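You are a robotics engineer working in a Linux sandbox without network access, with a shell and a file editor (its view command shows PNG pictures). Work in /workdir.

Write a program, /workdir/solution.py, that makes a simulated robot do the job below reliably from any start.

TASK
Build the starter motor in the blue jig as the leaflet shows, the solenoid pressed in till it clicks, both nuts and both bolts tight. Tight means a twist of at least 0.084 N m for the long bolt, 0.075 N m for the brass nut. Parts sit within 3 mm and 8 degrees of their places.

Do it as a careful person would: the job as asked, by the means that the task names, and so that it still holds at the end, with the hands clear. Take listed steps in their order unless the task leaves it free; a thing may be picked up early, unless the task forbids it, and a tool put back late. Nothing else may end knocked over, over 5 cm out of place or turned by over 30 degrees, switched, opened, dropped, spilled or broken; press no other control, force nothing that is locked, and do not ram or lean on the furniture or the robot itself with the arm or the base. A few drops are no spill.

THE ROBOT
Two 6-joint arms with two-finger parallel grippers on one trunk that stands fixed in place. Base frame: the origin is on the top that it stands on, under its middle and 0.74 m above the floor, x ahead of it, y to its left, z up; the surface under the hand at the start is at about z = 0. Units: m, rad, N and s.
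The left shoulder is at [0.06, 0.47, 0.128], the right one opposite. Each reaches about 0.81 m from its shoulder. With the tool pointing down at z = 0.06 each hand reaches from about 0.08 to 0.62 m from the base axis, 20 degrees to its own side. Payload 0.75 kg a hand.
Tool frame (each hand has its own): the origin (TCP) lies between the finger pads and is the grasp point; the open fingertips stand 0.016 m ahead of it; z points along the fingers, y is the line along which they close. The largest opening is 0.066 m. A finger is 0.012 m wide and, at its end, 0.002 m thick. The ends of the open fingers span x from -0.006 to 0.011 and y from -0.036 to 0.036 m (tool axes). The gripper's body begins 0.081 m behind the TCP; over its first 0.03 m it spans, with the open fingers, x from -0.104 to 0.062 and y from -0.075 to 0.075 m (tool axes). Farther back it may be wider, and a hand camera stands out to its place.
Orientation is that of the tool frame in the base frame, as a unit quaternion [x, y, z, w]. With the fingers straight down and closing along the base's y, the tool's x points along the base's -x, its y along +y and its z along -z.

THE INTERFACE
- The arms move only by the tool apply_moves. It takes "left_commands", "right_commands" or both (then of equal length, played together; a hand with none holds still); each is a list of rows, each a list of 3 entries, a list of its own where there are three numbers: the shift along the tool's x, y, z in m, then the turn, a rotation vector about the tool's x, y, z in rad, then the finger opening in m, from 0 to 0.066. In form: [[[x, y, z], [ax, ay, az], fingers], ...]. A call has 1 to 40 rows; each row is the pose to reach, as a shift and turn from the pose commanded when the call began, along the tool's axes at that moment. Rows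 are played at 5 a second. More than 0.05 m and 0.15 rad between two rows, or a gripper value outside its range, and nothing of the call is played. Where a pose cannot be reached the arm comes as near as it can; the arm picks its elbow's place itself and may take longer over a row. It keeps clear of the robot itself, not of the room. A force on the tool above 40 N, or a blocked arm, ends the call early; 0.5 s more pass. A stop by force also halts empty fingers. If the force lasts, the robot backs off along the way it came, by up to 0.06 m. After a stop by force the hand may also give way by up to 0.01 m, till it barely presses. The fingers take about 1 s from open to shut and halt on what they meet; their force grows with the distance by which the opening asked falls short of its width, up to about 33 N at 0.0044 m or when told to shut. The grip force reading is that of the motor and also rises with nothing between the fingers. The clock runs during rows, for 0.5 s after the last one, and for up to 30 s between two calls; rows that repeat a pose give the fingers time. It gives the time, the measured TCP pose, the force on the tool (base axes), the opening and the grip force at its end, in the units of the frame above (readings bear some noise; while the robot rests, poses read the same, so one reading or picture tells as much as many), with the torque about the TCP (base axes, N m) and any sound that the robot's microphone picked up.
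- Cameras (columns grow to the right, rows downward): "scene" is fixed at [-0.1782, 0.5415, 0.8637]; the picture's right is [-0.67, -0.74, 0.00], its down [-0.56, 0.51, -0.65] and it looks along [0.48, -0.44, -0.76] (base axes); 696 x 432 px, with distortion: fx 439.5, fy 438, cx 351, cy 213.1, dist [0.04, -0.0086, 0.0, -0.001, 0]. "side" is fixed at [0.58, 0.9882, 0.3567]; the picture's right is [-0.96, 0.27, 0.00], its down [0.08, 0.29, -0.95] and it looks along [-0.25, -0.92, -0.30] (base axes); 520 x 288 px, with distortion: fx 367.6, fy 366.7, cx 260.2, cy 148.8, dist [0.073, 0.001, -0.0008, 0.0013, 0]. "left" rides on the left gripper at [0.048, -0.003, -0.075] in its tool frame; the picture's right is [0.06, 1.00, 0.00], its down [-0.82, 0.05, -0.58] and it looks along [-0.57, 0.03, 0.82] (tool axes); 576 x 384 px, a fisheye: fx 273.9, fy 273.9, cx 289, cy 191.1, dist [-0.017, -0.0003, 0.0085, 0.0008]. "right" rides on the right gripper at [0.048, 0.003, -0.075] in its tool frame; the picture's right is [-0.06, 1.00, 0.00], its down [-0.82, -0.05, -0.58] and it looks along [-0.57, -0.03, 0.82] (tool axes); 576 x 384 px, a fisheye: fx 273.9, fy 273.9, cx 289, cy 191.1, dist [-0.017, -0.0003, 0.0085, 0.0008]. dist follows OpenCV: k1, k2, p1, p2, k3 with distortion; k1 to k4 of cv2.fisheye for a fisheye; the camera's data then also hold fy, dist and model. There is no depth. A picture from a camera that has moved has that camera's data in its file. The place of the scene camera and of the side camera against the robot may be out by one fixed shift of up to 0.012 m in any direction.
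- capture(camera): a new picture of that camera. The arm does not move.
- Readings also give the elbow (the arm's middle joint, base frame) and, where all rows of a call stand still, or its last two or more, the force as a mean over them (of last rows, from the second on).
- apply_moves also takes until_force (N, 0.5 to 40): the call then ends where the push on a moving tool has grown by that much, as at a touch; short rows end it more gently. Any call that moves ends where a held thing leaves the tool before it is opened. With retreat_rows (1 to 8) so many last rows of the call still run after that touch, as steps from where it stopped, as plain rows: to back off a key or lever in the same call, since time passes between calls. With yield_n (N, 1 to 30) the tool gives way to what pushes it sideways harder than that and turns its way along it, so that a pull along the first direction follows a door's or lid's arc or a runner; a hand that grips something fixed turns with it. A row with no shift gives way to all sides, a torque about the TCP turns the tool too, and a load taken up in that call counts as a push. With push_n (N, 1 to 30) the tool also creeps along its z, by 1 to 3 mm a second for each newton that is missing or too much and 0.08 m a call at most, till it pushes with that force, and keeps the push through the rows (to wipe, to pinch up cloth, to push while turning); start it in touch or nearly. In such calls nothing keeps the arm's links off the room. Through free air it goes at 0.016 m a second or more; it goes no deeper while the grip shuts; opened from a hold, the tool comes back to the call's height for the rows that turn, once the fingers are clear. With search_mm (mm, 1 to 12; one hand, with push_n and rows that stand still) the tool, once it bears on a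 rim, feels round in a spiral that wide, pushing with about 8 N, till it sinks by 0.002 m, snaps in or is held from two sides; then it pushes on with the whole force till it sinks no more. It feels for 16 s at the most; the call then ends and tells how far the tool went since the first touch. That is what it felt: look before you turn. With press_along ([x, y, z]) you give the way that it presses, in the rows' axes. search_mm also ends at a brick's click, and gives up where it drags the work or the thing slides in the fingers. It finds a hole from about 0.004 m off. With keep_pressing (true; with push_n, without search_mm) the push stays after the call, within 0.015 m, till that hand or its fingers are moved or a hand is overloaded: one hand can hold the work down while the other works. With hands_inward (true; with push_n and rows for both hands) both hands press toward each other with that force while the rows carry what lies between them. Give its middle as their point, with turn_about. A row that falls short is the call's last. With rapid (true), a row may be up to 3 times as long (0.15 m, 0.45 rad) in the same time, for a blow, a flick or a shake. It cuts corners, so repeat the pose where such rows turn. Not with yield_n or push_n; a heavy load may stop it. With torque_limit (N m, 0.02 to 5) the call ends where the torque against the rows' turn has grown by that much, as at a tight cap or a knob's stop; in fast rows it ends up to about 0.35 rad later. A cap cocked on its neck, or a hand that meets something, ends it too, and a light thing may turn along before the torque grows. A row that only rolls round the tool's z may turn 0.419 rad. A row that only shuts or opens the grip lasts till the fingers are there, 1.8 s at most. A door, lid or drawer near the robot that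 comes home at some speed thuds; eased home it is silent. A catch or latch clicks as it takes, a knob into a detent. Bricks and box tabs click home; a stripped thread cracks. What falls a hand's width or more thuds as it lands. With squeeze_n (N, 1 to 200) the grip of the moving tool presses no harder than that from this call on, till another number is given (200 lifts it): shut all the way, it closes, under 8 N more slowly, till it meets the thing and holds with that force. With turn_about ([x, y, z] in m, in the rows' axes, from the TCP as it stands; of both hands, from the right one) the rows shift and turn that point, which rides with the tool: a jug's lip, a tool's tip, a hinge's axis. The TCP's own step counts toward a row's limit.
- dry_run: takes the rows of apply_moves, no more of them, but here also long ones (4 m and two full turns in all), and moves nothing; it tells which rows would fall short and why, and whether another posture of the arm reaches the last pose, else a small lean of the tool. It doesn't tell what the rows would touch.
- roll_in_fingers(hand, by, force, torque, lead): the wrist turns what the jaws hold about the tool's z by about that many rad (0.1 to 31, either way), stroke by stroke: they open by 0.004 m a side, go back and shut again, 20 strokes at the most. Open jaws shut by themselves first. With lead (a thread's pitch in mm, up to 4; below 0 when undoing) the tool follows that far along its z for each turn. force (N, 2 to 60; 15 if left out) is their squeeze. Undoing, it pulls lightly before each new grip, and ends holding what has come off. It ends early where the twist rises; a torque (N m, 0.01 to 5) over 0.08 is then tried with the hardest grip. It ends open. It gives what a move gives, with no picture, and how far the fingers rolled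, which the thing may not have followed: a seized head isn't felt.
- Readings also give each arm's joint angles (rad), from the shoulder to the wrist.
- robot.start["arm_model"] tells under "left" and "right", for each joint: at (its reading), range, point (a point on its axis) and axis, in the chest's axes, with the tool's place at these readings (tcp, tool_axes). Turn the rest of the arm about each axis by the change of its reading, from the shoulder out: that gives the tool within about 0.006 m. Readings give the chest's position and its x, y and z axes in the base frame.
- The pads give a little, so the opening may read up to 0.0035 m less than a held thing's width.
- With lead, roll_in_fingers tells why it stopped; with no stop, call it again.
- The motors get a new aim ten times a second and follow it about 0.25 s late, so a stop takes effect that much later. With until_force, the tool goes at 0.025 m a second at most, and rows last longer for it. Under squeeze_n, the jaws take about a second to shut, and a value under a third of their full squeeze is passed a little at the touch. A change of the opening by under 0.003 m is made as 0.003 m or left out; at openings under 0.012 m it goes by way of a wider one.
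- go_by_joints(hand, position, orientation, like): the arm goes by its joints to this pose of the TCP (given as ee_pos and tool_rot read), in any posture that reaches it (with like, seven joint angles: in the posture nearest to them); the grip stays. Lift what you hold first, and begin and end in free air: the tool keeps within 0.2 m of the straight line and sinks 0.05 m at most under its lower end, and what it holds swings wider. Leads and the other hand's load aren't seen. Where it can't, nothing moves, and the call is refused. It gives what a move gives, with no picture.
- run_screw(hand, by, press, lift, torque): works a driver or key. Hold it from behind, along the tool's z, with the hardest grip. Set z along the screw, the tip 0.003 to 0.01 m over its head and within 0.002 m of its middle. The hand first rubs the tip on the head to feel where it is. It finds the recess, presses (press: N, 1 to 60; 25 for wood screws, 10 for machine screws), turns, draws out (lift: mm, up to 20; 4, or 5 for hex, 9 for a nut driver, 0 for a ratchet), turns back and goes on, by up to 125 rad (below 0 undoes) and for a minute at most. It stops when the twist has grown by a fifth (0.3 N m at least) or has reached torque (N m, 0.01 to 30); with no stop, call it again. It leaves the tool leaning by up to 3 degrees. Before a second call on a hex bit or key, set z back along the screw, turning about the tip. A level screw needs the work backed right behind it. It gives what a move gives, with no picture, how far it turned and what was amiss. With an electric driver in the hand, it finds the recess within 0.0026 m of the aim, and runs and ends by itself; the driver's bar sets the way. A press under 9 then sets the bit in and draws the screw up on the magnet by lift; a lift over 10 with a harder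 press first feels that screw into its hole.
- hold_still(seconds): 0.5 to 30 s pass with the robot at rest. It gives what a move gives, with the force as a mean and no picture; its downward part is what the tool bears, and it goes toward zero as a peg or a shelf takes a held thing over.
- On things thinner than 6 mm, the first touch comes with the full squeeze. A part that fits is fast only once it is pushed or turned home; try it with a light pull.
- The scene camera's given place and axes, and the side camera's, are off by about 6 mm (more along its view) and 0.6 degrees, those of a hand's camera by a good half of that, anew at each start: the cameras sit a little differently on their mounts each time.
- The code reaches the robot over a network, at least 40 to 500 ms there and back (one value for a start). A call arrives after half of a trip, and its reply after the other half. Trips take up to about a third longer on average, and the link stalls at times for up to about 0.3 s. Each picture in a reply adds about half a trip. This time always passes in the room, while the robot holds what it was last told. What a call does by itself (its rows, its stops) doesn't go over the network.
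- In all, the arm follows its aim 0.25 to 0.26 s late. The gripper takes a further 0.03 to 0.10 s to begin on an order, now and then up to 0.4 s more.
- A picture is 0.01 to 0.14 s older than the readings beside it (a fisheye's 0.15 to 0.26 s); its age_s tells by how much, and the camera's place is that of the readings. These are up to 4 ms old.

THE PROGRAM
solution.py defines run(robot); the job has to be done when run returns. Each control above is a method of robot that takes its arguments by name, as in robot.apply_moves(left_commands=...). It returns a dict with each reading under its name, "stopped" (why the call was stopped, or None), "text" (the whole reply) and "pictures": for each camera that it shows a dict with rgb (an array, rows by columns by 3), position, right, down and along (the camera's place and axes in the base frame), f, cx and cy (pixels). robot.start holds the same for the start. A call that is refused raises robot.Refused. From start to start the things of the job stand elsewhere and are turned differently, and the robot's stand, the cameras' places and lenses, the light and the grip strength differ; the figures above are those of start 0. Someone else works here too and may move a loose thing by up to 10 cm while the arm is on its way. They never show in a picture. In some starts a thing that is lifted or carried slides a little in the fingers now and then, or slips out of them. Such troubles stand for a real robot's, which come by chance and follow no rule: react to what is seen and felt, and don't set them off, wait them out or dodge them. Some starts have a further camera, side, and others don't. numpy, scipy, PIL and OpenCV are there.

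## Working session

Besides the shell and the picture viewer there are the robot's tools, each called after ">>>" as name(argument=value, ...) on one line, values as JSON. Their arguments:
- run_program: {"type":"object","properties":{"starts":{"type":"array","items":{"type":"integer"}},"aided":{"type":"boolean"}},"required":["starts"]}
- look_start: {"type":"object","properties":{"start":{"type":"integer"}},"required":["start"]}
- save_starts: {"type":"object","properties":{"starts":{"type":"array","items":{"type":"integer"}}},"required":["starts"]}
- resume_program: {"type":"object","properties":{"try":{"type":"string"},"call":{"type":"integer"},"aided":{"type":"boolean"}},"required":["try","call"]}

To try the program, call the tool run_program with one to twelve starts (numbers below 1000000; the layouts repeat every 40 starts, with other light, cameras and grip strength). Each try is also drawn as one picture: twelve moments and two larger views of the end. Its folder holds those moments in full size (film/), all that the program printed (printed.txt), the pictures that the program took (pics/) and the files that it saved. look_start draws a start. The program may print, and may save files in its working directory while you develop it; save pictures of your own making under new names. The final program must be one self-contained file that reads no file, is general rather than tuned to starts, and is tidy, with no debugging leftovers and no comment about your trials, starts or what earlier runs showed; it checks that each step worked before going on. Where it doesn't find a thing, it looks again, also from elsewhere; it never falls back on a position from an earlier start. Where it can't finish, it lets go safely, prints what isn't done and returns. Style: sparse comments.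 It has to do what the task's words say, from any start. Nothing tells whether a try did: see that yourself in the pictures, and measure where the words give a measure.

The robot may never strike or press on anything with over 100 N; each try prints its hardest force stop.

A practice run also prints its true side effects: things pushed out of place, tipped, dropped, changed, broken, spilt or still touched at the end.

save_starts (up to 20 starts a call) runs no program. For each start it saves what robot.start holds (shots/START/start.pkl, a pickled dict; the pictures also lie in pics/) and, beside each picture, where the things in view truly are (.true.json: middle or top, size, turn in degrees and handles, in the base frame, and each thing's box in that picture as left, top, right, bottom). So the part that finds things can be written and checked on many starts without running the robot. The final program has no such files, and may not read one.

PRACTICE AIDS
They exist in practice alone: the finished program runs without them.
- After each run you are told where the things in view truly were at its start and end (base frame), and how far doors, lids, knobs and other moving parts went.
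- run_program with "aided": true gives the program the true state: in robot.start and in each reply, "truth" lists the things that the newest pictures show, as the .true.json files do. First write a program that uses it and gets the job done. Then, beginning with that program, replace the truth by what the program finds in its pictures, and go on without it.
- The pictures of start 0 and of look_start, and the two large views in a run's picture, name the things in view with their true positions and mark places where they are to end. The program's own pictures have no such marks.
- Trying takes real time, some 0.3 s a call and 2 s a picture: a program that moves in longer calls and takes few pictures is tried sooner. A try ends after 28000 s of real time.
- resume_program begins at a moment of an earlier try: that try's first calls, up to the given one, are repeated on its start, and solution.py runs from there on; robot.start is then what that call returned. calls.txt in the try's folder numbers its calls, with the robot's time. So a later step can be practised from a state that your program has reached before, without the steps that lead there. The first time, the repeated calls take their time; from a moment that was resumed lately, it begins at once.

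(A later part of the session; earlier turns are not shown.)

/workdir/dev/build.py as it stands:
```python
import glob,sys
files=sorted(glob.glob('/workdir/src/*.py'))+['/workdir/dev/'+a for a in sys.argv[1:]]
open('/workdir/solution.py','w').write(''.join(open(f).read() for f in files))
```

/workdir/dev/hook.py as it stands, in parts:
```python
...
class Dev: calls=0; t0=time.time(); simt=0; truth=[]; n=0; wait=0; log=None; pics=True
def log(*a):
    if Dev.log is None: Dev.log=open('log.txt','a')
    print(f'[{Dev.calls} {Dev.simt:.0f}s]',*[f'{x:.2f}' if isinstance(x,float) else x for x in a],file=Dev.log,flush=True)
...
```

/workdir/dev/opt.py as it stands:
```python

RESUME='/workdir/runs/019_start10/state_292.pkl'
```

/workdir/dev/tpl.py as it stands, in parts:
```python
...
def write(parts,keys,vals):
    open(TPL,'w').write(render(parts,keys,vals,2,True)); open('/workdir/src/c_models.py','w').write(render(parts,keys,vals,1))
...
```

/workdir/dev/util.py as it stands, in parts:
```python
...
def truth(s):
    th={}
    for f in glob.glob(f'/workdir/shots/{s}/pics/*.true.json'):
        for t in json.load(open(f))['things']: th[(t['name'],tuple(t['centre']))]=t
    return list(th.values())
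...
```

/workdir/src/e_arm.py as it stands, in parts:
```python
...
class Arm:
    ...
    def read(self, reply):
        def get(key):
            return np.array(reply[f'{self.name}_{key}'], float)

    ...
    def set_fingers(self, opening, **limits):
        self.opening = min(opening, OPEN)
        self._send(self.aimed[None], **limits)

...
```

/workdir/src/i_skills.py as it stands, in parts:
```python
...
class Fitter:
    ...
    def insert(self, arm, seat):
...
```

```bash
cd /workdir; cat src/i_skills.py dev/hook.py dev/x4.py dev/go.sh dev/ov.py dev/lib.py dev/util.py
```

```text
# ---------------------------------------------------------------- handling parts

class Slipped(Trouble):
    """A part left the fingers."""


class Fitter:
    def __init__(self, room):
        self.room = room

    def fixed(self):
        return [t for t in self.room.things if (t.seated or t.name == 'jig') and not t.covered]

    def watch(self, arm, target, postures):
        """Brings the other hand's camera to where it sees the target from another side."""
        room, watcher = self.room, self.room.other(arm)
        q, frames = viewpoints(watcher, target, [0.17, 0.21, 0.26], [15, 30, 45, 60], 0.15)
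        balls = np.concatenate([room.balls(arm, posture) for posture in postures])
        eye = arm.frames(postures[-1])[-1] @ arm.mount
        score = 1.5 * np.linalg.norm(np.cross(frames[:, :3, 2], unit(target - eye[:3, 3])), axis=1)
        score += np.minimum(slack(q) / 0.2, 1) - 8 * np.linalg.norm(frames[:, :3, 3] - target, axis=1)
        score += 0.6 * (np.abs(q - watcher.q).max(1) < 0.25) - np.abs(frames[:, 2, 2] + 0.5)
        for k in np.array_split(np.argsort(-score), len(q) // 25 + 1):
            k = k[room.clearance(watcher, q[k], OPEN, 0.03, balls=balls) > 0.025] if len(k) else k
            if len(k):
                watcher.set_fingers(OPEN)
                return room.travel(watcher, q[k[0]])
        room.make_way(arm, postures)

    def locate(self, arm, thing, doubt):
        """Fits a loose thing in the hand's camera; tells how well the picture agrees."""
        view = View(arm)
        guess = Guess(thing.T, (doubt, doubt, 0.001), (0.02, 0.02, 0.04 + 15 * doubt), thing.shape.middle)
        sights = sights_of(self.room, [view], [thing], {thing: [guess]})
        hunt(sights, guess)
        fit(sights, [guess, view.tool], (3, 2, 1.5, 1, 0.7))
        log('locate', thing.name, tw(guess.T @ inv(thing.T))[3:], tw(inv(thing.T) @ guess.T)[:3], 'tool', tw(inv(arm.tool) @ view.tool.T), agreement(sights))
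        thing.T = guess.T
        arm.correct(view.tool.T)
        return agreement(sights)

    def take(self, arm, thing, grasp, width, spare, rise):
        room = self.room
        arm.base = arm.fitted
        before = arm.solve(thing.T @ grasp @ shift(z=-BACK))
        room.make_way(arm, [before, arm.solve(thing.T @ grasp)])
        arm.set_fingers(width + spare)
        room.travel(arm, before)
        self.locate(arm, thing, 0.005)
        arm.go(thing.T @ grasp @ shift(z=-0.028), 0.08, 0.0015)
        self.locate(arm, thing, 0.0015)
        for height in (0, 0.0015, 0.003):
            arm.go(shift(z=height) @ thing.T @ grasp, 0.04, 0.001)
            log('at grasp', tw(inv(thing.T @ grasp) @ arm.tool), arm.force)
            arm.set_fingers(0)
            log('gap', arm.gap / MM, width / MM, arm.squeeze, tw(inv(thing.T @ grasp) @ arm.tool))
            if arm.gap < width + 0.004:
                break
            arm.set_fingers(width + spare)
        if not -0.004 < arm.gap - width < 0.004:
            raise Trouble(f'the fingers missed the {thing.name}')
        arm.held, arm.grip, arm.load, arm.held_gap = thing, inv(grasp), PARTS[thing.name].weight, arm.gap
        arm.doubt += 1
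        above = shift(z=rise) @ arm.tool
        arm.go(above, 0.06)
        log('lifted', (arm.tool - above)[:3, 3] / MM, arm.force, arm.gap / MM)
        self.check_hold(arm)
        self.look_held(arm, [View(arm)], 0.002, 0.08, [])

    def look_held(self, arm, views, place, angle, fixed):
        """Fits the held part, and the hands against the fixed things."""
        thing = arm.held
        grip = Guess(arm.grip, place, angle, apply(inv(arm.grip), (PAD, 0, 0.01)))
        sights = sights_of(self.room, views, [thing, *fixed], {thing: [views[0].tool, grip]})
        for view in views:
            hunt([s for s in sights if s.view is view and s.thing is not thing], view.tool)
        hunt(sights, grip)
        fit(sights, [grip, *(view.tool for view in views)], (2.5, 2, 1.5, 1, 0.7))
        log('held', thing.name, tw(inv(arm.grip) @ grip.T), *[f'{agreement(sights, thing, v):.2f}/{agreement([s for s in sights if s.thing is not thing], None, v):.2f}' for v in views], 'tool', tw(inv(arm.tool) @ views[0].tool.T))
        arm.grip = grip.T
        for view in views if fixed else ():
            view.arm.correct(view.tool.T)

    def check_hold(self, arm):
        if arm.gap < arm.held_gap - 0.004 or arm.gap < 0.0008:
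            raise Slipped(f'the {arm.held.name} slipped out of the fingers')

    def lower(self, arm, target, press):
        """Lowers the held part toward the target in light steps; tells how far above it that ended."""
        while True:
            left = (arm.tool @ arm.grip - target)[2, 3]
            height = max(0, left - left / np.ceil(max(left, 0.001) / 0.012))
            last = height < 1e-4
            arm.go(shift(z=height - 0.005 * (press and last)) @ target @ inv(arm.grip), 0.04, free=False)
            self.check_hold(arm)
            above = (arm.tool @ arm.grip - target)[2, 3]
            log('  lower', height / MM, (arm.tool @ arm.grip - shift(z=height) @ target)[:3, 3] / MM, arm.force, arm.gap / MM)
            if last or above > height + 0.004:
                return above

    def line_up(self, arm, target):
        for _ in range(3):
            self.look_held(arm, [View(arm), View(self.room.other(arm))], 0.001, 0.03, self.fixed())
            miss = untwist(inv(target) @ arm.tool @ arm.grip)
            log('  gate', miss[:3] / MM, miss[3:] / DEG)
            arm.go(target @ inv(arm.grip), 0.03, 0.001)
            self.check_hold(arm)
            if norm(miss[:2]) < 0.002 and norm(miss[3:5]) < 0.03:
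                break

    def feed(self, arm, target, press, tries=12):
        """Lowers the part to the target; where it catches, lifts it a little and tries the likeliest other spot."""
        rng, aim = self.room.rng, target
        spots = rng.normal(0, 0.0007, (300, 2))
        chance, caught = np.ones(len(spots)), np.inf
        for attempt in range(tries):
            above = self.lower(arm, aim, press)
            if above < (0.0013 if press else 0.004):
                return True
            if above < caught - 0.003:
                chance[:], caught = 1, above
            offset = (arm.tool @ arm.grip - target)[:2, 3]
            chance *= 1 - 0.85 * np.exp(-np.linalg.norm(spots - offset, axis=1) ** 2 / 0.0007 ** 2)
            near = np.exp(-np.linalg.norm(spots[:, None] - spots, axis=-1) ** 2 / 0.0006 ** 2)
            aim = shift(*spots[(near @ chance).argmax()]) @ target @ turn(rng.normal(0, 0.005, 3))
            log('  caught', above / MM, offset / MM, 'next', (aim - target)[:2, 3] / MM)
            arm.go(shift(z=above + 0.004) @ aim @ inv(arm.grip), 0.03, 0.0012, free=False)
            if attempt % 4 == 3:
                self.line_up(arm, shift(z=above + 0.004) @ aim)
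        return False

    def insert(self, arm, seat):
        room, thing = self.room, arm.held
        arm.base = arm.fitted
        yaws = np.zeros(1) if PARTS[thing.name].keyed else np.arange(48) * np.pi / 24
        goals = seat.T @ spin(2, yaws)
        score, ways = rate(room, arm, goals @ inv(arm.grip), np.full(len(yaws), arm.width), seat.gates[0], releases(seat.drop))
        log('insert', score.max(), ways[score.argmax()] / MM)
        if not np.isfinite(score.max()):
            raise Trouble(f"the {thing.name} can't be brought to its place in this grip")
        goal, (height, spare) = goals[score.argmax()], ways[score.argmax()]
        postures = [arm.solve(shift(z=z) @ goal @ inv(arm.grip)) for z in (height, seat.gates[0])]
        self.watch(arm, goal[:3, 3] + (seat.gates[0] - 0.005) * EZ, [arm.q, *postures])
        room.travel(arm, arm.solve(shift(z=seat.gates[0] + 0.006) @ goal @ inv(arm.grip)))
        self.check_hold(arm)
        arm.go(shift(z=seat.gates[0]) @ goal @ inv(arm.grip), 0.04, 0.002)
        for gate, below in zip(seat.gates, [*seat.gates[1:], height]):
            self.line_up(arm, shift(z=gate) @ goal)
            if not self.feed(arm, shift(z=below) @ goal, below == 0, TRIES):
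                log('STUCK')
                self.lower(arm, shift(z=below) @ goal, below == 0)
                break
        self.look_held(arm, [View(arm), View(room.other(arm))], 0.001, 0.03, self.fixed())
        log('down', tw(inv(goal) @ arm.tool @ arm.grip))
        self.let_go(arm, spare)
        thing.T = goal
        self.inspect(arm, thing, goal)

    def let_go(self, arm, spare):
        arm.load = 0.0
        arm.go(arm.tool, 0.03, free=False)
        arm.held.T = arm.tool @ arm.grip
        arm.set_fingers(arm.width + spare)
        arm.held = None
        arm.go(arm.tool @ shift(z=-BACK), 0.08)

    def inspect(self, arm, thing, goal):
        views = [View(arm), View(self.room.other(arm))]
        guess = Guess(goal, (0.0015, 0.0015, 0.004), 0.04, thing.shape.middle)
        sights = sights_of(self.room, views, [thing, *self.fixed()], {thing: [guess]})
        for view in views:
            hunt([s for s in sights if s.view is view and s.thing is not thing], view.tool)
        hunt(sights, guess)
        fit(sights, [guess, *(view.tool for view in views)], (2.5, 2, 1.5, 1, 0.7))
        log('inspect', thing.name, tw(inv(goal) @ guess.T), *[agreement(sights, thing, v) for v in views])
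        thing.T, thing.seated = guess.T, True

    def fit_part(self, thing, seat):
        room, part, best = self.room, PARTS[thing.name], (-np.inf,)
        for arm in room.arms:
            arm.base = arm.fitted
            picks, ways = rate_picks(room, arm, thing)
            if np.isfinite(picks).any():
                score = picks + part.merit + rate_seat(room, arm, thing, seat)
                k = np.unravel_index(score.argmax(), score.shape)
                log('plan', arm.name, np.isfinite(picks).sum(), np.isfinite(score).sum(), score.max(), k, part.merit[k], ways[k] / MM)
                best = max(best, (score[k], arm, k, ways[k][1]), key=lambda entry: entry[0])
        if not np.isfinite(best[0]):
            raise Trouble(f'no grasp for the {thing.name}')
        _, arm, k, spare = best
        arm.width = part.widths[k]
        self.take(arm, thing, part.tools[k], part.widths[k], spare, 0.03)
        self.insert(arm, seat)


# ---- dev hooks
import pickle, time, os, sys, io, traceback
np.set_printoptions(precision=1, suppress=True, linewidth=170)
NAMES={'nose casting':'nose','pinion clutch':'pinion','ring gear':'ring','planet carrier':'carrier','planet gear':'planet','bearing plate':'bearing','armature':'armature','magnet barrel':'barrel','solenoid plunger':'plunger','brush plate':'brushes','brush cover':'cover','new solenoid':'solenoid','long bolt':'bolt'}
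class Dev: calls=0; t0=time.time(); simt=0; truth=[]; n=0; wait=0; log=None; pics=True
def log(*a):
    if Dev.log is None: Dev.log=open('log.txt','a')
    print(f'[{Dev.calls} {Dev.simt:.0f}s]',*[f'{x:.2f}' if isinstance(x,float) else x for x in a],file=Dev.log,flush=True)
def tw(T): x=untwist(T); return np.r_[x[:3]/MM,x[3:]/DEG]
class Proxy:
    def __init__(s,r): s._r=r; s.start=r.start; s.Refused=r.Refused; Dev.truth=r.start.get('truth',[])
    def __getattr__(s,n):
        f=getattr(s._r,n)
        def g(**k):
            t=time.time(); r=f(**k); Dev.wait+=time.time()-t; Dev.calls+=1; Dev.simt=r.get('time',Dev.simt)
            if r.get('truth'): Dev.truth=r['truth']
            odd=[l for l in r['text'].split('\n') if not l.startswith(('left_','right_','time','chest','left ','right ')) and l.strip()]
            if r['stopped'] or (odd and n!='capture'): log('  reply',n,r['stopped'],' | '.join(odd)[:400])
            return r
        return g
class Pk(pickle.Pickler):
    def persistent_id(s,o):
        if isinstance(o,Proxy): return 'robot'
        if isinstance(o,Shape): return next(n[5:] for n in list(globals()) if n.startswith('make_') and n[5:] in Dev.shapes and shape_of(n[5:]) is o)
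        if isinstance(o,type) and o.__name__ in globals() and globals()[o.__name__] is o and o.__module__==Arm.__module__: return 'class:'+o.__name__
Dev.shapes={n[5:] for n in list(globals()) if n.startswith('make_') and n!='make_way'}
def checkpoint(obj,tag):
    with open(f'state_{Dev.calls}.pkl','wb') as f: Pk(f).dump((obj,Dev.calls))
    log('CHECKPOINT',tag,Dev.calls,f'real {time.time()-Dev.t0:.0f} wait {Dev.wait:.0f} cpu {time.process_time():.0f}')
def restore(path,robot):
    u=pickle.Unpickler(open(path,'rb')); 
    class U(pickle.Unpickler):
        def persistent_load(s,k): return robot if k=='robot' else globals()[k[6:]] if k.startswith('class:') else shape_of(k)
    obj,Dev.calls=U(open(path,'rb')).load(); return obj
def overlay(sights,tag):
    pics={}
    for s in sights: pics.setdefault(id(s.picture),[]).append(s)
    Dev.n+=1; out=[]
    for ss in pics.values():
        pic=ss[0].picture; im=cv2.resize((255*(pic.rgb/255.)**0.75).astype(np.uint8),None,fx=2,fy=2,interpolation=cv2.INTER_CUBIC)
        for s in ss:
            if len(s.k)<1: continue
            uv=((pic.pixels(apply(s.relative(),s.shape.points[s.k]))+0.25)*2).round().astype(int); uv=uv[((uv>=0)&(uv<pic.size*2-1)).all(1)]
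            c=(255,0,0) if any(isinstance(l,Guess) for l in s.place) else (0,255,0)
            im[uv[:,1],uv[:,0]]=c; im[uv[:,1],uv[:,0]+1]=c; im[uv[:,1]+1,uv[:,0]]=c
        out.append(im[:768,:1152])
    if out: os.makedirs('ov',exist_ok=True); cv2.imwrite(f'ov/{Dev.calls:04d}_{Dev.n}{tag}.jpg',np.hstack(out)[:,:,::-1],[1,88])
_fit=fit
def fit(sights,guesses,*a,**k):
    _fit(sights,guesses,*a,**k)
    if Dev.pics: overlay(sights,'')
_learn=Arm.learn
def learn(self,q,tool,spread):
    a=tw(inv(self.frames(q)[-1])@tool); _learn(self,q,tool,spread); log('learn',self.name,a,'->',tw(inv(self.frames(q)[-1])@tool))
Arm.learn=learn
def truepose(t):
    sh=shape_of(NAMES[t['name']]); R=rz(t['yaw']*DEG)
    if t['name']=='brush plate': R=R@turn(-t['tilt']*DEG*np.cross(EZ,unit((*EYE,0))))
    return pose(t['centre'])@R@pose(-sh.middle)

RESUME=None
STEPS=['nose','pinion','ring','carrier','planet','planet','planet','bearing','armature','barrel','plunger','solenoid','brushes','nut','nut','cover','bolt','bolt']
FIX={10:((0.48,0.24,0),(0.315,-0.225,0)),0:((0.49,0.34,0),(0.375,-0.135,0))}
def setup(robot):
    room=Room(robot); seen=robot.start['truth']
    for a in room.arms: a.find_aim()
    for a in room.arms: calibrate_mount(a,room)
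    for a in room.arms: room.park(a)
    jig=find_jig(room); seen=seen+Dev.truth; room.things+=[jig,Thing('leaflet',shift(jig.T[0,3]+0.2,jig.T[1,3]))]; log('jig',tw(jig.T))
    for a in room.arms: calibrate_arm(room,a,jig); room.park(a)
    s=int(os.getcwd().split('start')[-1])%40
    import json,glob
    th={(t['name'],tuple(t['centre'])):t for f in glob.glob(f'/workdir/shots/{s}/pics/*.true.json') for t in json.load(open(f))['things']}
    for t in th.values(): room.things.append(Thing(NAMES[t['name']],truepose(t)))
    b=room.named('bolt'); room.things.append(Thing('stand',shift(*(b[0].T+b[1].T)[:2,3]/2)@rz(heading(b[0].T[:3,3]-b[1].T[:3,3]))))
    for n,(x,y,a) in zip(('rack','pad'),FIX[s]): room.things.append(Thing(n,shift(x,y)@rz(a)))
    room.floor=0; f=Fitter(room); f.done=0
    return f
def seat_for(f,name):
    room=f.room; jig=room.named('jig')[0].T
    if name=='nose': return Seat(jig@shift(z=0.0429),[0.019])
    N=upright(room.named('nose')[0].T); n=sum(t.seated for t in room.named(name))
    at=lambda z,xy=(0,0): N@shift(xy[0]*MM,xy[1]*MM,z*MM)
    if name=='pinion': return Seat(at(-22.8),[0.097],0.024)
    if name=='ring': return Seat(at(55.6),[0.017])
    if name=='carrier': return Seat(at(-1.1),[0.088,0.066],0.024)
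    if name=='planet':
        c=room.named('carrier')[0]
        return Seat(shift(*apply(c.T,np.r_[PLANET_PINS[n],64.7]*MM)),[0.021],0.009)
    if name=='bearing': return Seat(at(77.6),[0.009])
    if name=='armature': return Seat(at(63.6),[0.031])
    if name=='barrel': return Seat(at(66.6),[0.123,0.026])
    if name=='plunger': return Seat(at(41.2,SIDE_BORE),[0.031],0.012)
    if name=='solenoid': return Seat(at(59.3,SIDE_BORE),[0.033,0.013])
    if name=='brushes': return Seat(at(156.6),[0.033,0.018])
    if name=='cover': return Seat(at(152),[0.038,0.02])
def refind(f,thing):
    arm=next(a for a in f.room.arms if a.held is thing); arm.held=None; arm.load=0; arm.set_fingers(OPEN); f.room.park(arm); f.room.robot.capture(camera='scene')
    t=min([t for t in Dev.truth if NAMES[t['name']]==thing.name],key=lambda t:norm(t['centre']-thing.middle)); log('refind',t); thing.T=truepose(t)
def run(robot):
    robot=Proxy(robot)
    try:
        f=restore(RESUME,robot) if RESUME else setup(robot)
        while f.done<STOP:
            checkpoint(f,STEPS[f.done]); name=STEPS[f.done]; thing=next(t for t in f.room.named(name) if not t.seated)
            try: f.fit_part(thing,seat_for(f,name))
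            except Trouble as e:
                log('TROUBLE',e)
                if not any(a.held and a.gap<0.001 for a in f.room.arms): raise
                refind(f,thing); continue
            log('TRUTH',[(t['centre'],t['yaw'],t['tilt']) for t in Dev.truth if NAMES[t['name']]==name and norm(t['centre']-thing.middle)<0.04]); f.done+=1
        checkpoint(f,'end')
    except Exception: traceback.print_exc(file=sys.stdout)
STOP=9
TRIES=6
#!/bin/bash
# go.sh RUN CALL extra-python files...
echo -e "\nRESUME=$( [ "$1" = - ] && echo None || echo "'$(ls -d /workdir/runs/$1* | head -1)/state_$2.pkl'")\n$3" > /workdir/dev/opt.py
shift 3; python3 /workdir/dev/build.py hook.py "$@" opt.py; python3 -c "import ast;ast.parse(open('/workdir/solution.py').read())"
import sys,glob,cv2,numpy as np
# usage: ov.py run cols scale crop(x0,y0,x1,y1 or -) prefixes...
run,cols,sc,crop=sys.argv[1],int(sys.argv[2]),float(sys.argv[3]),sys.argv[4]
d=sorted(glob.glob(f'/workdir/runs/{run}*'))[0]; fs=sorted(glob.glob(d+'/ov/*.jpg'),key=lambda f:int(f.split('_')[-1].split('.')[0])); ims=[]
for p in sys.argv[5:]:
    c=[f for f in fs if int(f.split('/')[-1][:4])==int(p)]
    if not c: print('none',p); continue
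    im=cv2.imread(c[-1])
    for k in range(0,im.shape[1],1152):
        x=im[:,k:k+1152]
        if crop!='-': a=list(map(int,crop.split(','))); x=x[a[1]:a[3],a[0]:a[2]]
        x=cv2.resize(x,None,fx=sc,fy=sc,interpolation=cv2.INTER_AREA if sc<1 else cv2.INTER_CUBIC); cv2.putText(x,p,(3,14),0,0.5,(0,255,255),1); ims.append(x)
h=max(i.shape[0] for i in ims); w=max(i.shape[1] for i in ims); out=np.zeros((-(-len(ims)//cols)*h,cols*w,3),np.uint8)
for k,i in enumerate(ims): out[k//cols*h:k//cols*h+i.shape[0],k%cols*w:k%cols*w+i.shape[1]]=i
cv2.imwrite('/workdir/tmp/o.png',out)
import glob,pickle,json,time,sys,os
for _f in sorted(glob.glob('/workdir/src/[a-y]_*.py')): exec(compile(open(_f).read(),_f,'exec'))
np.set_printoptions(precision=2,suppress=True,linewidth=170)
from util import save,tile,start,truth,loadpic
def crop(pic,M,shape,n=300,half=None,marks=(),gamma=0.75,centre=None):
    c=apply(M,shape.middle if centre is None else centre); half=half or shape.radius*1.0
    d=unit(c); up=M[:3,2]
    if abs(d@up)>0.97: up=np.array([0,1.,0])
    r=unit(np.cross(d,up)); dn=np.cross(d,r); f=half/norm(c)
    u,v=np.meshgrid(np.linspace(-f,f,n),np.linspace(-f,f,n))
    uv=pic.pixels(d+u[...,None]*r+v[...,None]*dn).astype('f4')
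    im=(255*(cv2.remap(pic.rgb,uv,None,cv2.INTER_CUBIC)/255.)**gamma).astype(np.uint8)
    for P,col in marks:
        q=np.c_[P@r,P@dn]/(P@d)[:,None]; q=((q/f+1)/2*(n-1)).round().astype(int)
        q=q[((q>=0)&(q<n-1)).all(1)]; im[q[:,1],q[:,0]]=col; im[q[:,1],q[:,0]+1]=col
    return im
def draw(s,n=300,**kw):
    M=s.relative(); k=outline(s.picture,s.shape,M,[(sh,inv(s.product(s.camera))@s.product(ch)) for sh,ch in s.screens],most=3000)
    return crop(s.picture,M,s.shape,n,marks=[(apply(M,s.shape.points[k]),(255,0,0))],**kw)
def label(im,t):
    cv2.putText(im,str(t),(2,12),0,0.42,(0,0,0),3); cv2.putText(im,str(t),(2,12),0,0.42,(255,255,0),1); return im
import numpy as np, cv2, json, pickle, glob, os
from scipy.spatial.transform import Rotation as Rot
np.set_printoptions(precision=4,suppress=True,linewidth=170)
def loadpic(path):
    d=json.load(open(path[:-4]+'.json')); d['rgb']=cv2.imread(path)[:,:,::-1].copy()
    for k in ('position','right','down','along','dist'): d[k]=np.array(d[k],float)
    return d
def camR(p): return np.array([p['right'],p['down'],p['along']]).T
def project(p,X):
    X=np.asarray(X,float); c=(X-p['position'])@camR(p); k=p['dist']
    if p['model']=='fisheye':
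        r=np.hypot(c[...,0],c[...,1]); th=np.arctan2(r,c[...,2]); t2=th*th
        s=th*(1+t2*(k[0]+t2*(k[1]+t2*(k[2]+t2*k[3]))))/np.maximum(r,1e-12)
        x,y=c[...,0]*s,c[...,1]*s
    else:
        a,b=c[...,0]/c[...,2],c[...,1]/c[...,2]; r2=a*a+b*b; s=1+r2*(k[0]+r2*(k[1]+r2*k[4]))
        x=a*s+2*k[2]*a*b+k[3]*(r2+2*a*a); y=b*s+k[2]*(r2+2*b*b)+2*k[3]*a*b
    return np.stack([p['cx']+p['f']*x,p['cy']+p['fy']*y],-1)
def ray(p,uv):
    uv=np.asarray(uv,float); x=(uv[...,0]-p['cx'])/p['f']; y=(uv[...,1]-p['cy'])/p['fy']; k=p['dist']
    if p['model']=='fisheye':
        td=np.hypot(x,y); th=td.copy()
        for _ in range(8):
            t2=th*th; th=td/(1+t2*(k[0]+t2*(k[1]+t2*(k[2]+t2*k[3]))))
        s=np.sin(th)/np.maximum(td,1e-12); c=np.stack([x*s,y*s,np.cos(th)],-1)
    else:
        a,b=x.copy(),y.copy()
        for _ in range(10):
            r2=a*a+b*b; s=1+r2*(k[0]+r2*(k[1]+r2*k[4]))
            a,b=(x-2*k[2]*a*b-k[3]*(r2+2*a*a))/s,(y-k[2]*(r2+2*b*b)-2*k[3]*a*b)/s
        c=np.stack([a,b,np.ones_like(a)],-1); c/=np.linalg.norm(c,axis=-1,keepdims=True)
    return c@camR(p).T
def onplane(p,uv,z=0):
    d=ray(p,uv); return p['position']+d*((z-p['position'][2])/d[...,2])[...,None]
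def ortho(p,x0,x1,y0,y1,res=0.001,z=0):
    xs=np.arange(x1,x0,-res); ys=np.arange(y1,y0,-res)
    X=np.stack([*np.meshgrid(xs,ys,indexing='ij'),np.full((len(xs),len(ys)),z)],-1)
    uv=project(p,X).astype(np.float32)
    return cv2.remap(p['rgb'],uv[...,0],uv[...,1],cv2.INTER_CUBIC)
def start(s): return pickle.load(open(f'/workdir/shots/{s}/start.pkl','rb'))
def truth(s):
    th={}
    for f in glob.glob(f'/workdir/shots/{s}/pics/*.true.json'):
        for t in json.load(open(f))['things']: th[(t['name'],tuple(t['centre']))]=t
    return list(th.values())
def save(name,rgb,k=1):
    if k!=1: rgb=cv2.resize(rgb,None,fx=k,fy=k,interpolation=cv2.INTER_CUBIC if k>1 else cv2.INTER_AREA)
    cv2.imwrite(f'/workdir/tmp/{name}.png',np.ascontiguousarray(rgb[:,:,::-1]) if rgb.ndim==3 else rgb)
def tile(ims,cols):
    h=max(i.shape[0] for i in ims); w=max(i.shape[1] for i in ims); rows=(len(ims)+cols-1)//cols
    out=np.zeros((rows*h,cols*w,3),np.uint8)
    for k,i in enumerate(ims):
        if i.ndim==2: i=np.dstack([i]*3)
        out[k//cols*h:k//cols*h+i.shape[0],k%cols*w:k%cols*w+i.shape[1]]=i
    return out
```

View /workdir/start0/pics/000_scene.png

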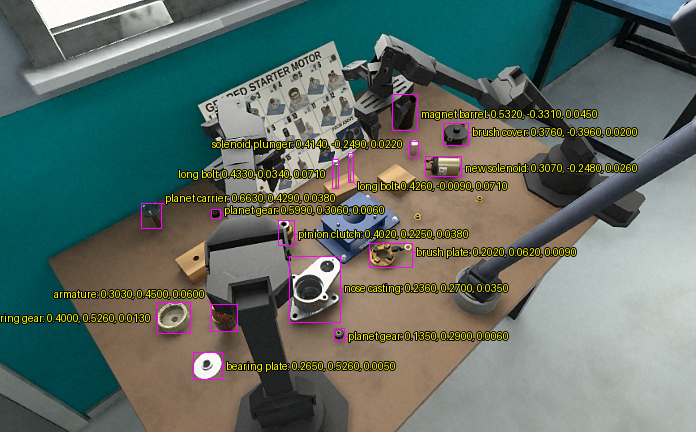

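```bash
cd /workdir; ls -t tmp | head -50; ls runs; cat dev/x5.py; tail -30 runs/020*/log.txt; python3 - <<'E'
import sys; sys.path.insert(0,'dev')
from util import *
for t in truth(10): print(t)
E
```

```text
o.png
o2.png
lay2.py
lay.py
scene3.png
scene2.png
scene1.png
scene0.png
003_start5
004_start0
005_start0
006_start10
007_start10
008_start10
008_start22
008_start3
008_start5
009_start10
009_start14
009_start24
009_start38
010_start10
010_start5
011_start10
012_start10
012_start2
013_start10
014_start10
015_start10
016_start10
017_start10
018_start10
019_start10
020_start10

def side(f,arm,tag):
    v=View(f.room.other(arm)); ss=sights_of(f.room,[v],[t for t in f.room.things if t.name==tag]); ss+=[Sight(v.picture,v.camera,sh,ch) for sh,ch in fingers_at([arm.tool],arm.gap)]
    for s in ss: s.choose()
    overlay(ss,'')
def run(robot):
    robot=Proxy(robot)
    try:
        f=restore(RESUME,robot); room=f.room; arm=room.arms[0]; thing=room.named('bearing')[0]; part=PARTS['bearing']; grasp=part.tools[20,5]
        arm.base=arm.fitted; arm.set_fingers(0.04); room.travel(arm,arm.solve(thing.T@grasp@shift(z=-BACK))); f.locate(arm,thing,0.005)
        f.watch(arm,thing.middle,[arm.q,arm.solve(thing.T@grasp)])
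        for dz,kw in ((0,{}),(-0.002,{}),(0,{'squeeze_n':10})):
            arm.set_fingers(0.04); arm.go(thing.T@grasp@shift(z=-0.03),0.05); f.locate(arm,thing,0.003)
            arm.go(shift(z=dz)@thing.T@grasp,0.04,0.001); side(f,arm,'bearing')
            for g in (0.024,0.02,0.016,0.0):
                arm.set_fingers(g,**kw); log(dz,kw,g,arm.gap/MM,arm.squeeze,tw(inv(thing.T@grasp)@arm.tool),arm.force)
                if g==0.02: side(f,arm,'bearing')
            side(f,arm,'bearing')
    except Exception: traceback.print_exc(file=sys.stdout)
[295 384s] locate bearing [-1.1  1.1  1.4] [ 3.  -4.1  0.2] tool [ 1.  -0.3  1.3  0.4 -0.1  0.1] 0.73
[300 394s] locate bearing [-0.5  0.3  0.4] [ 0.  -0.1 -0.1] tool [ 0.1  0.  -0.4  0.1 -0.1  0. ] 0.71
[306 400s] 0 {} 0.02 23.80 0.20 [-1.   0.3  0.1 -0.1 -0.3 -0.2] [ 2.9 -1.6 -1.5]
[307 400s] 0 {} 0.02 21.60 5.30 [-0.8  0.4 -0.1 -0.1 -0.3 -0.2] [ 2.5 -2.3  0.2]
[309 402s] 0 {} 0.02 20.80 32.30 [-0.8  0.4 -0.3 -0.1 -0.3 -0.2] [ 1.7 -2.1 -0.6]
[310 402s] 0 {} 0.00 20.80 31.90 [-0.7  0.7 -0.4 -0.1 -0.3 -0.2] [ 2.  -2.5  0.3]
[314 405s] locate bearing [-0.1  0.2 -0.7] [ 0.5 -0.3  0.1] tool [ 0.3 -0.2  0.5  0.1 -0.  -0. ] 0.70
[320 411s] -0.00 {} 0.02 24.00 0.00 [1.3 1.3 1.4 0.  0.  0.2] [-2.7  2.5  1.2]
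[321 412s] -0.00 {} 0.02 21.50 8.50 [1.2 1.3 1.5 0.  0.  0.2] [0.3 1.6 2.6]
[323 413s] -0.00 {} 0.02 21.00 31.80 [1.2 1.3 1.5 0.  0.  0.2] [-0.8  1.   3.1]
[324 414s] -0.00 {} 0.00 21.00 31.00 [1.2 1.3 1.5 0.  0.  0.2] [-1.1  2.   3.8]
[328 417s] locate bearing [0.1 0.  0.5] [-1.3  0.1 -0. ] tool [-0.5  0.7 -0.2 -0.1  0.   0. ] 0.75
[334 423s] 0 {'squeeze_n': 10} 0.02 25.00 0.00 [-0.4  0.6 -1.  -0.2 -0.1  0.2] [-6.9  7.4 -0.5]
[335 424s] 0 {'squeeze_n': 10} 0.02 21.50 8.00 [ 0.6  0.1 -0.6  0.1  0.2 -0.2] [ 3.5 -3.   3.9]
[337 425s] 0 {'squeeze_n': 10} 0.02 21.50 7.60 [ 0.6  0.1 -0.6  0.1  0.2 -0.2] [ 2.8 -3.4  4.6]
[338 426s] 0 {'squeeze_n': 10} 0.00 21.50 7.80 [ 0.6  0.1 -0.6  0.1  0.2 -0.2] [ 3.4 -4.   4.6]
{'name': 'nose casting', 'centre': [0.315, 0.212, 0.035], 'size': [0.156, 0.104, 0.07], 'yaw': -102.0, 'tilt': 0, 'foot_top_z': [0.0, 0.07], 'box': [289, 18, 426, 136]}
{'name': 'pinion clutch', 'centre': [0.567, 0.224, 0.038], 'size': [0.04, 0.04, 0.076], 'yaw': -176.0, 'tilt': 0, 'foot_top_z': [0.0, 0.076], 'box': [326, 226, 354, 274]}
{'name': 'ring gear', 'centre': [0.583, 0.362, 0.013], 'size': [0.06, 0.06, 0.025], 'yaw': -61.0, 'tilt': 0, 'foot_top_z': [0.0, 0.025]}
{'name': 'planet carrier', 'centre': [0.252, 0.357, 0.038], 'size': [0.043, 0.043, 0.076], 'yaw': 127.0, 'tilt': 0, 'foot_top_z': [0.0, 0.077], 'box': [462, 18, 527, 80]}
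{'name': 'planet gear', 'centre': [0.239, 0.086, 0.006], 'size': [0.018, 0.018, 0.012], 'yaw': -24.0, 'tilt': 0, 'foot_top_z': [0.0, 0.012], 'box': [234, -16, 258, 5]}
{'name': 'planet gear', 'centre': [0.184, 0.111, 0.006], 'size': [0.018, 0.018, 0.012], 'yaw': 162.0, 'tilt': 0, 'foot_top_z': [0.0, 0.012], 'box': [262, -63, 285, -42]}
{'name': 'planet gear', 'centre': [0.206, 0.251, 0.006], 'size': [0.018, 0.018, 0.012], 'yaw': 96.0, 'tilt': 0, 'foot_top_z': [0.0, 0.012], 'box': [389, -28, 419, -3]}
{'name': 'bearing plate', 'centre': [0.442, 0.015, 0.005], 'size': [0.054, 0.054, 0.01], 'yaw': 166.0, 'tilt': 0, 'foot_top_z': [0.0, 0.01], 'box': [177, 136, 215, 171]}
{'name': 'armature', 'centre': [0.472, 0.42, 0.06], 'size': [0.045, 0.045, 0.12], 'yaw': -100.0, 'tilt': 0, 'foot_top_z': [0.0, 0.12], 'box': [460, 187, 489, 205]}
{'name': 'magnet barrel', 'centre': [0.583, -0.402, 0.045], 'size': [0.066, 0.066, 0.09], 'yaw': 69.0, 'tilt': 0, 'foot_top_z': [0.0, 0.09]}
{'name': 'solenoid plunger', 'centre': [0.224, -0.331, 0.022], 'size': [0.022, 0.022, 0.044], 'yaw': -32.0, 'tilt': 0, 'foot_top_z': [0.0, 0.044], 'box': [0, 31, 10, 49]}
{'name': 'brush plate', 'centre': [0.252, -0.21, 0.016], 'size': [0.108, 0.066, 0.031], 'yaw': -154.0, 'tilt': 38, 'foot_top_z': [-0.025, 0.057], 'box': [5, -4, 85, 92]}
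{'name': 'brush cover', 'centre': [0.19, -0.082, 0.02], 'size': [0.071, 0.099, 0.039], 'yaw': -88.0, 'tilt': 0, 'foot_top_z': [0.0, 0.039], 'box': [57, -86, 164, 33]}
{'name': 'new solenoid', 'centre': [0.398, -0.414, 0.026], 'size': [0.053, 0.053, 0.097], 'yaw': 106.0, 'tilt': 91, 'foot_top_z': [-0.001, 0.054], 'box': [-20, 121, 15, 163]}
{'name': 'long bolt', 'centre': [0.478, -0.195, 0.071], 'size': [0.013, 0.013, 0.134], 'yaw': -111.0, 'tilt': 1, 'foot_top_z': [0.004, 0.139], 'box': [67, 186, 76, 194]}
{'name': 'long bolt', 'centre': [0.463, -0.236, 0.071], 'size': [0.013, 0.013, 0.134], 'yaw': -111.0, 'tilt': 0, 'foot_top_z': [0.004, 0.139], 'box': [41, 177, 57, 192]}
```

```bash
cd /workdir; cat dev/leaf.py; ls runs/003_start5/pics | head -50; ls runs/005_start0/pics | wc -l
```

```text
from util import *
fs=sorted(glob.glob('../runs/006_start10/pics/0[0-9][0-9]_*.png'))
fs=[f for f in fs if '/000' not in f]
b=np.array([0.535,0,0]); up=np.array([0.15,0,0.25]); up/=np.linalg.norm(up)
ys=np.repeat([0.17,0.10,0.04,-0.03,-0.09,-0.15],3)
out=[]
for f,y in zip(fs,ys):
    p=loadpic(f)
    c=p['position']; n=np.array([-up[2],0,up[0]]); d=ray(p,np.array([289,100.])); X0=c+d*((b-c)@n)/(d@n)
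    u,v=np.meshgrid(np.arange(-0.05,0.05,0.00025),np.arange(-0.045,0.045,0.00025))
    X=X0+u[...,None]*[0,-1,0]-v[...,None]*up
    uv=project(p,X).astype(np.float32)
    out.append(cv2.remap(p['rgb'],uv[...,0],uv[...,1],cv2.INTER_CUBIC))
save('o',tile([out[i] for i in [0,3,6,1,4,7,2,5,8]],3))
save('o2',tile([out[i+9] for i in [0,3,6,1,4,7,2,5,8]],3))
000_left.json
000_left.png
000_right.json
000_right.png
000_scene.json
000_scene.png
000_side.json
000_side.png
24
```

```bash
cd /workdir/dev; python3 leaf.py; python3 -c "
import cv2,numpy as np
a=cv2.imread('../tmp/o.png');b=cv2.imread('../tmp/o2.png');print(a.shape)
cv2.imwrite('../tmp/o.png',cv2.resize(np.hstack([a,b]),None,fx=0.75,fy=0.75,interpolation=cv2.INTER_AREA))"
```

```text
(1080, 1200, 3)
```

View /workdir/tmp/o.png

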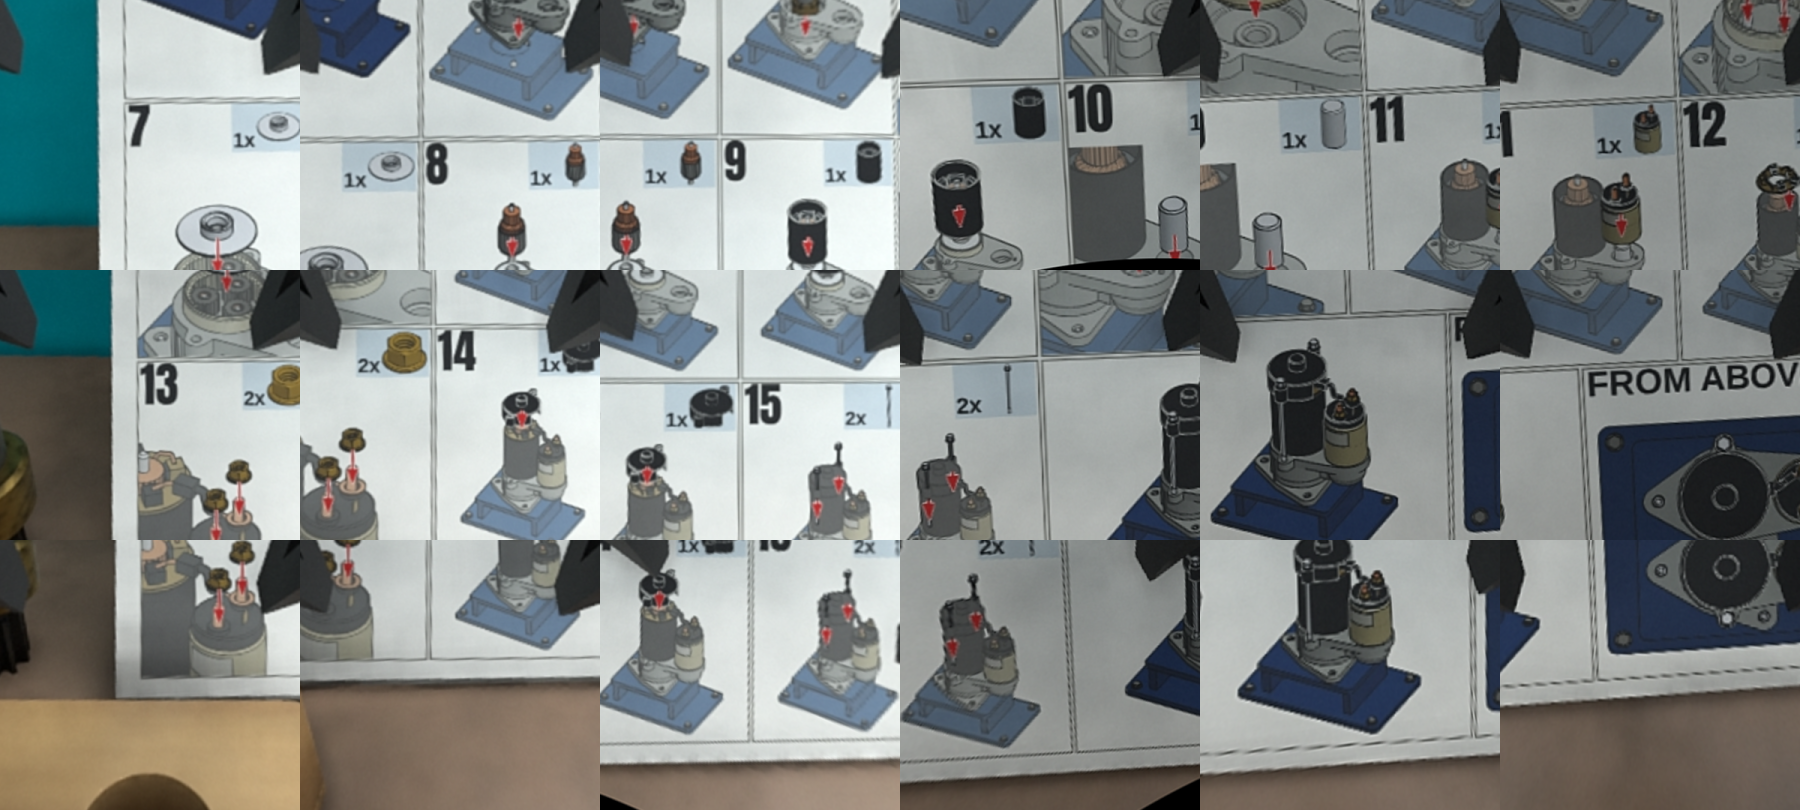

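```bash
cd /workdir; python3 - <<'E'
import re
p='src/i_skills.py'; s=open(p).read()
s=s.replace("""            arm.set_fingers(0)
            log('gap'""","""            for opening in (width + 0.003, width - 0.001):
                if 0.012 < opening < arm.opening - 0.003:
                    arm.set_fingers(opening)
            arm.set_fingers(0)
            log('gap'""")
open(p,'w').write(s)
E
dev/go.sh 019 292 "STOP=11" x4.py
```

```text
(no output)
```

>>> resume_program(try="019_start10", call=292, aided=true)

```text
start 10: the program ran to its end; ended at 418 s after 40 calls; force stops 0; side effects: none; picture: runs/021_start10/film.png
truly, at the start (base frame, m): nose casting middle [0.315, 0.212, 0.035], turned -102.0 degrees; pinion clutch middle [0.567, 0.224, 0.038], turned -176.0 degrees; ring gear middle [0.583, 0.362, 0.013], turned -61.0 degrees; planet carrier middle [0.252, 0.357, 0.038], turned 127.0 degrees; planet gear middle [0.239, 0.086, 0.006], turned -24.0 degrees; planet gear middle [0.184, 0.111, 0.006], turned 162.0 degrees; planet gear middle [0.206, 0.251, 0.006], turned 96.0 degrees; bearing plate middle [0.442, 0.015, 0.005], turned 166.0 degrees; armature middle [0.472, 0.42, 0.06], turned -100.0 degrees; magnet barrel middle [0.583, -0.402, 0.045], turned 69.0 degrees; solenoid plunger middle [0.224, -0.331, 0.022], turned -32.0 degrees; brush plate middle [0.252, -0.21, 0.016], turned -154.0 degrees; brush cover middle [0.19, -0.082, 0.02], turned -88.0 degrees; new solenoid middle [0.398, -0.414, 0.026], turned 106.0 degrees; long bolt middle [0.478, -0.195, 0.071], turned -111.0 degrees; long bolt middle [0.463, -0.236, 0.071], turned -111.0 degrees
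truly, at the end (base frame, m): nose casting middle [0.323, -0.044, 0.079], turned -90.0 degrees; ring gear middle [0.325, -0.03, 0.111], turned 90.0 degrees; planet carrier middle [0.325, -0.03, 0.08], turned -8.0 degrees; bearing plate middle [0.326, -0.03, 0.125], turned 150.0 degrees; armature middle [0.472, 0.42, 0.06], turned -100.0 degrees; magnet barrel middle [0.583, -0.402, 0.045], turned 69.0 degrees; solenoid plunger middle [0.224, -0.331, 0.022], turned -32.0 degrees; brush plate middle [0.252, -0.21, 0.016], turned -154.0 degrees; brush cover middle [0.19, -0.082, 0.02], turned -88.0 degrees; new solenoid middle [0.398, -0.414, 0.026], turned 106.0 degrees; long bolt middle [0.478, -0.195, 0.071], turned -111.0 degrees; long bolt middle [0.463, -0.236, 0.071], turned -111.0 degrees; brass nut middle [0.294, -0.411, 0.005], turned 99.0 degrees; brass nut middle [0.324, 0.073, 0.005], turned 23.0 degrees; square block middle [0.296, -0.234, 0.012], turned -101.0 degrees; bolt block middle [0.471, -0.216, 0.021], turned -111.0 degrees
Traceback (most recent call last):
  File "solution.py", line 1650, in run
    log('TRUTH',[(t['centre'],t['yaw'],t['tilt']) for t in Dev.truth if NAMES[t['name']]==name and norm(t['centre']-thing.middle)<0.04]); f.done+=1
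                                                                        ~~~~~^^^^^^^^^^^
KeyError: 'brass nut'
```

```bash
cd /workdir; cut -c1-200 runs/021*/log.txt; ls runs/021*; grep -h -o '"name": "[a-z ]*"' runs/*/pics/*.true.json | sort | uniq -c
```

```text
[292 0s] CHECKPOINT bearing 292 real 1 wait 0 cpu 1
[292 0s] plan left 30 30 3.00 (np.int64(20), np.int64(5)) -0.20 [ 0. 20.]
[292 0s] plan right 10 10 2.96 (np.int64(16), np.int64(3)) -0.20 [ 0. 20.]
[295 385s] locate bearing [-1.5  1.4  0.4] [ 2.6 -4.3  0.2] tool [ 1.  -0.2  1.2  0.4 -0.2  0.1] 0.73
[300 389s] locate bearing [-0.3  0.3 -0. ] [ 0.1 -0.1  0. ] tool [ 0.2 -0.   0.2  0.1 -0.   0. ] 0.72
[304 394s] at grasp [ 0.6 -0.3 -0.2 -0.   0.2 -0.1] [-7.   7.3  1.3]
[307 397s] gap 20.80 21.00 32.20 [ 2.2 -0.4  0.2  0.5  0.3  0.1]
[308 399s] lifted [-0.5  0.  -4.5] [ 2.4 -1.7 -3.3] 20.80
[309 399s] held bearing [ 0.8 -2.  -0.4 -1.5 -0.5  0.7] 0.69/0.00 tool [0. 0. 0. 0. 0. 0.]
[309 399s] insert 2.00 [0. 6.]
[316 406s] held bearing [ 0.1 -0.2 -0.4  0.2  1.6 -0.2] 0.66/0.65 0.60/0.68 tool [ 1.   0.1  0.2  0.  -0.1  0.1]
[316 406s]   gate [-0.2  0.7 -0.8] [ 0.1  1.7 -0.3]
[320 408s] held bearing [ 0.   0.1  0.  -0.2 -0.  -0.1] 0.64/0.65 0.63/0.68 tool [-0.4  0.2 -0.1 -0.   0.1 -0. ]
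[320 408s]   gate [-0.2  0.3  0.5] [-0.1  0.  -0.2]
[325 414s]   lower 0.00 [ 0.4 -0.9  0.2] [ 4.5 -6.9  1.7] 20.80
[327 414s] held bearing [-0.1  0.3 -0.1 -0.9  0.4  0.1] 0.61/0.61 0.61/0.70 tool [-0.2 -0.3 -0.5  0.  -0.2 -0. ]
[327 414s] down [-1.   0.4  0.5 -0.9  0.8  0. ]
[332 418s] inspect bearing [-0.3 -0.6  0.2 -0.7 -0.9 -0.6] 0.56 0.62
calls.txt
film
film.png
log.txt
ov
pics
printed.txt
solution.py
state_292.pklgrep: runs/*/pics/*.true.json: No such file or directory
```

```bash
cd /workdir; python3 - <<'E'
p='dev/hook.py'; s=open(p).read()
s=s.replace("'long bolt':'bolt'}","'long bolt':'bolt','brass nut':'nut','square block':'pad','bolt block':'stand'}")
s=s.replace("            if r.get('truth'): Dev.truth=r['truth']\n","""            if r.get('truth'):
                Dev.truth=r['truth']
                for t in Dev.truth:
                    if t['name'] not in Dev.met: Dev.met.add(t['name']); open('met.txt','a').write(str(t)+'\\n')
""")
s=s.replace("pics=True","pics=True; met=set()")
s=s.replace("NAMES={","import collections\nNAMES=collections.defaultdict(str,{").replace("'bolt block':'stand'}","'bolt block':'stand'})")
open(p,'w').write(s)
E
dev/go.sh 019 292 "STOP=11" x4.py
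```

```text
(no output)
```

>>> resume_program(try="019_start10", call=292, aided=true)

```text
start 10: the program ran to its end; ended at 494 s after 93 calls; force stops 0; side effects: st yoke is still touched; picture: runs/022_start10/film.png
truly, at the start (base frame, m): nose casting middle [0.315, 0.212, 0.035], turned -102.0 degrees; pinion clutch middle [0.567, 0.224, 0.038], turned -176.0 degrees; ring gear middle [0.583, 0.362, 0.013], turned -61.0 degrees; planet carrier middle [0.252, 0.357, 0.038], turned 127.0 degrees; planet gear middle [0.239, 0.086, 0.006], turned -24.0 degrees; planet gear middle [0.184, 0.111, 0.006], turned 162.0 degrees; planet gear middle [0.206, 0.251, 0.006], turned 96.0 degrees; bearing plate middle [0.442, 0.015, 0.005], turned 166.0 degrees; armature middle [0.472, 0.42, 0.06], turned -100.0 degrees; magnet barrel middle [0.583, -0.402, 0.045], turned 69.0 degrees; solenoid plunger middle [0.224, -0.331, 0.022], turned -32.0 degrees; brush plate middle [0.252, -0.21, 0.016], turned -154.0 degrees; brush cover middle [0.19, -0.082, 0.02], turned -88.0 degrees; new solenoid middle [0.398, -0.414, 0.026], turned 106.0 degrees; long bolt middle [0.478, -0.195, 0.071], turned -111.0 degrees; long bolt middle [0.463, -0.236, 0.071], turned -111.0 degrees
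truly, at the end (base frame, m): nose casting middle [0.323, -0.044, 0.079], turned -90.0 degrees; ring gear middle [0.325, -0.03, 0.111], turned 90.0 degrees; bearing plate middle [0.325, -0.03, 0.125], turned 150.0 degrees; armature middle [0.325, -0.031, 0.167], turned -73.0 degrees; magnet barrel middle [0.336, -0.027, 0.273], turned 27.0 degrees; solenoid plunger middle [0.224, -0.331, 0.022], turned -32.0 degrees; brush plate middle [0.252, -0.21, 0.016], turned -154.0 degrees; brush cover middle [0.19, -0.082, 0.02], turned -88.0 degrees; new solenoid middle [0.398, -0.414, 0.026], turned 106.0 degrees; long bolt middle [0.478, -0.195, 0.071], turned -111.0 degrees; long bolt middle [0.463, -0.236, 0.071], turned -111.0 degrees; brass nut middle [0.294, -0.411, 0.005], turned 99.0 degrees; brass nut middle [0.324, 0.073, 0.005], turned 23.0 degrees; starter leaflet middle [0.644, -0.034, 0.133], turned -89.0 degrees; shaft block middle [0.48, 0.24, 0.021], turned -90.0 degrees; bolt block middle [0.471, -0.216, 0.021], turned -111.0 degrees
Traceback (most recent call last):
  File "solution.py", line 1649, in run
    try: f.fit_part(thing,seat_for(f,name))
         ~~~~~~~~~~^^^^^^^^^^^^^^^^^^^^^^^^
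  File "solution.py", line 1537, in fit_part
    self.insert(arm, seat)
    ~~~~~~~~~~~^^^^^^^^^^^
  File "solution.py", line 1492, in insert
    self.line_up(arm, shift(z=gate) @ goal)
    ~~~~~~~~~~~~^^^^^^^^^^^^^^^^^^^^^^^^^^^
  File "solution.py", line 1450, in line_up
    arm.go(target @ inv(arm.grip), 0.03, 0.001)
    ~~~~~~^^^^^^^^^^^^^^^^^^^^^^^^^^^^^^^^^^^^^
  File "solution.py", line 913, in go
    whole = self.follow(self.line(T), speed, **options)
                        ~~~~~~~~~^^^
  File "solution.py", line 831, in line
    raise Trouble(f"the {self.name} arm can't reach along that line")
<run_path>.Trouble: the right arm can't reach along that line
```

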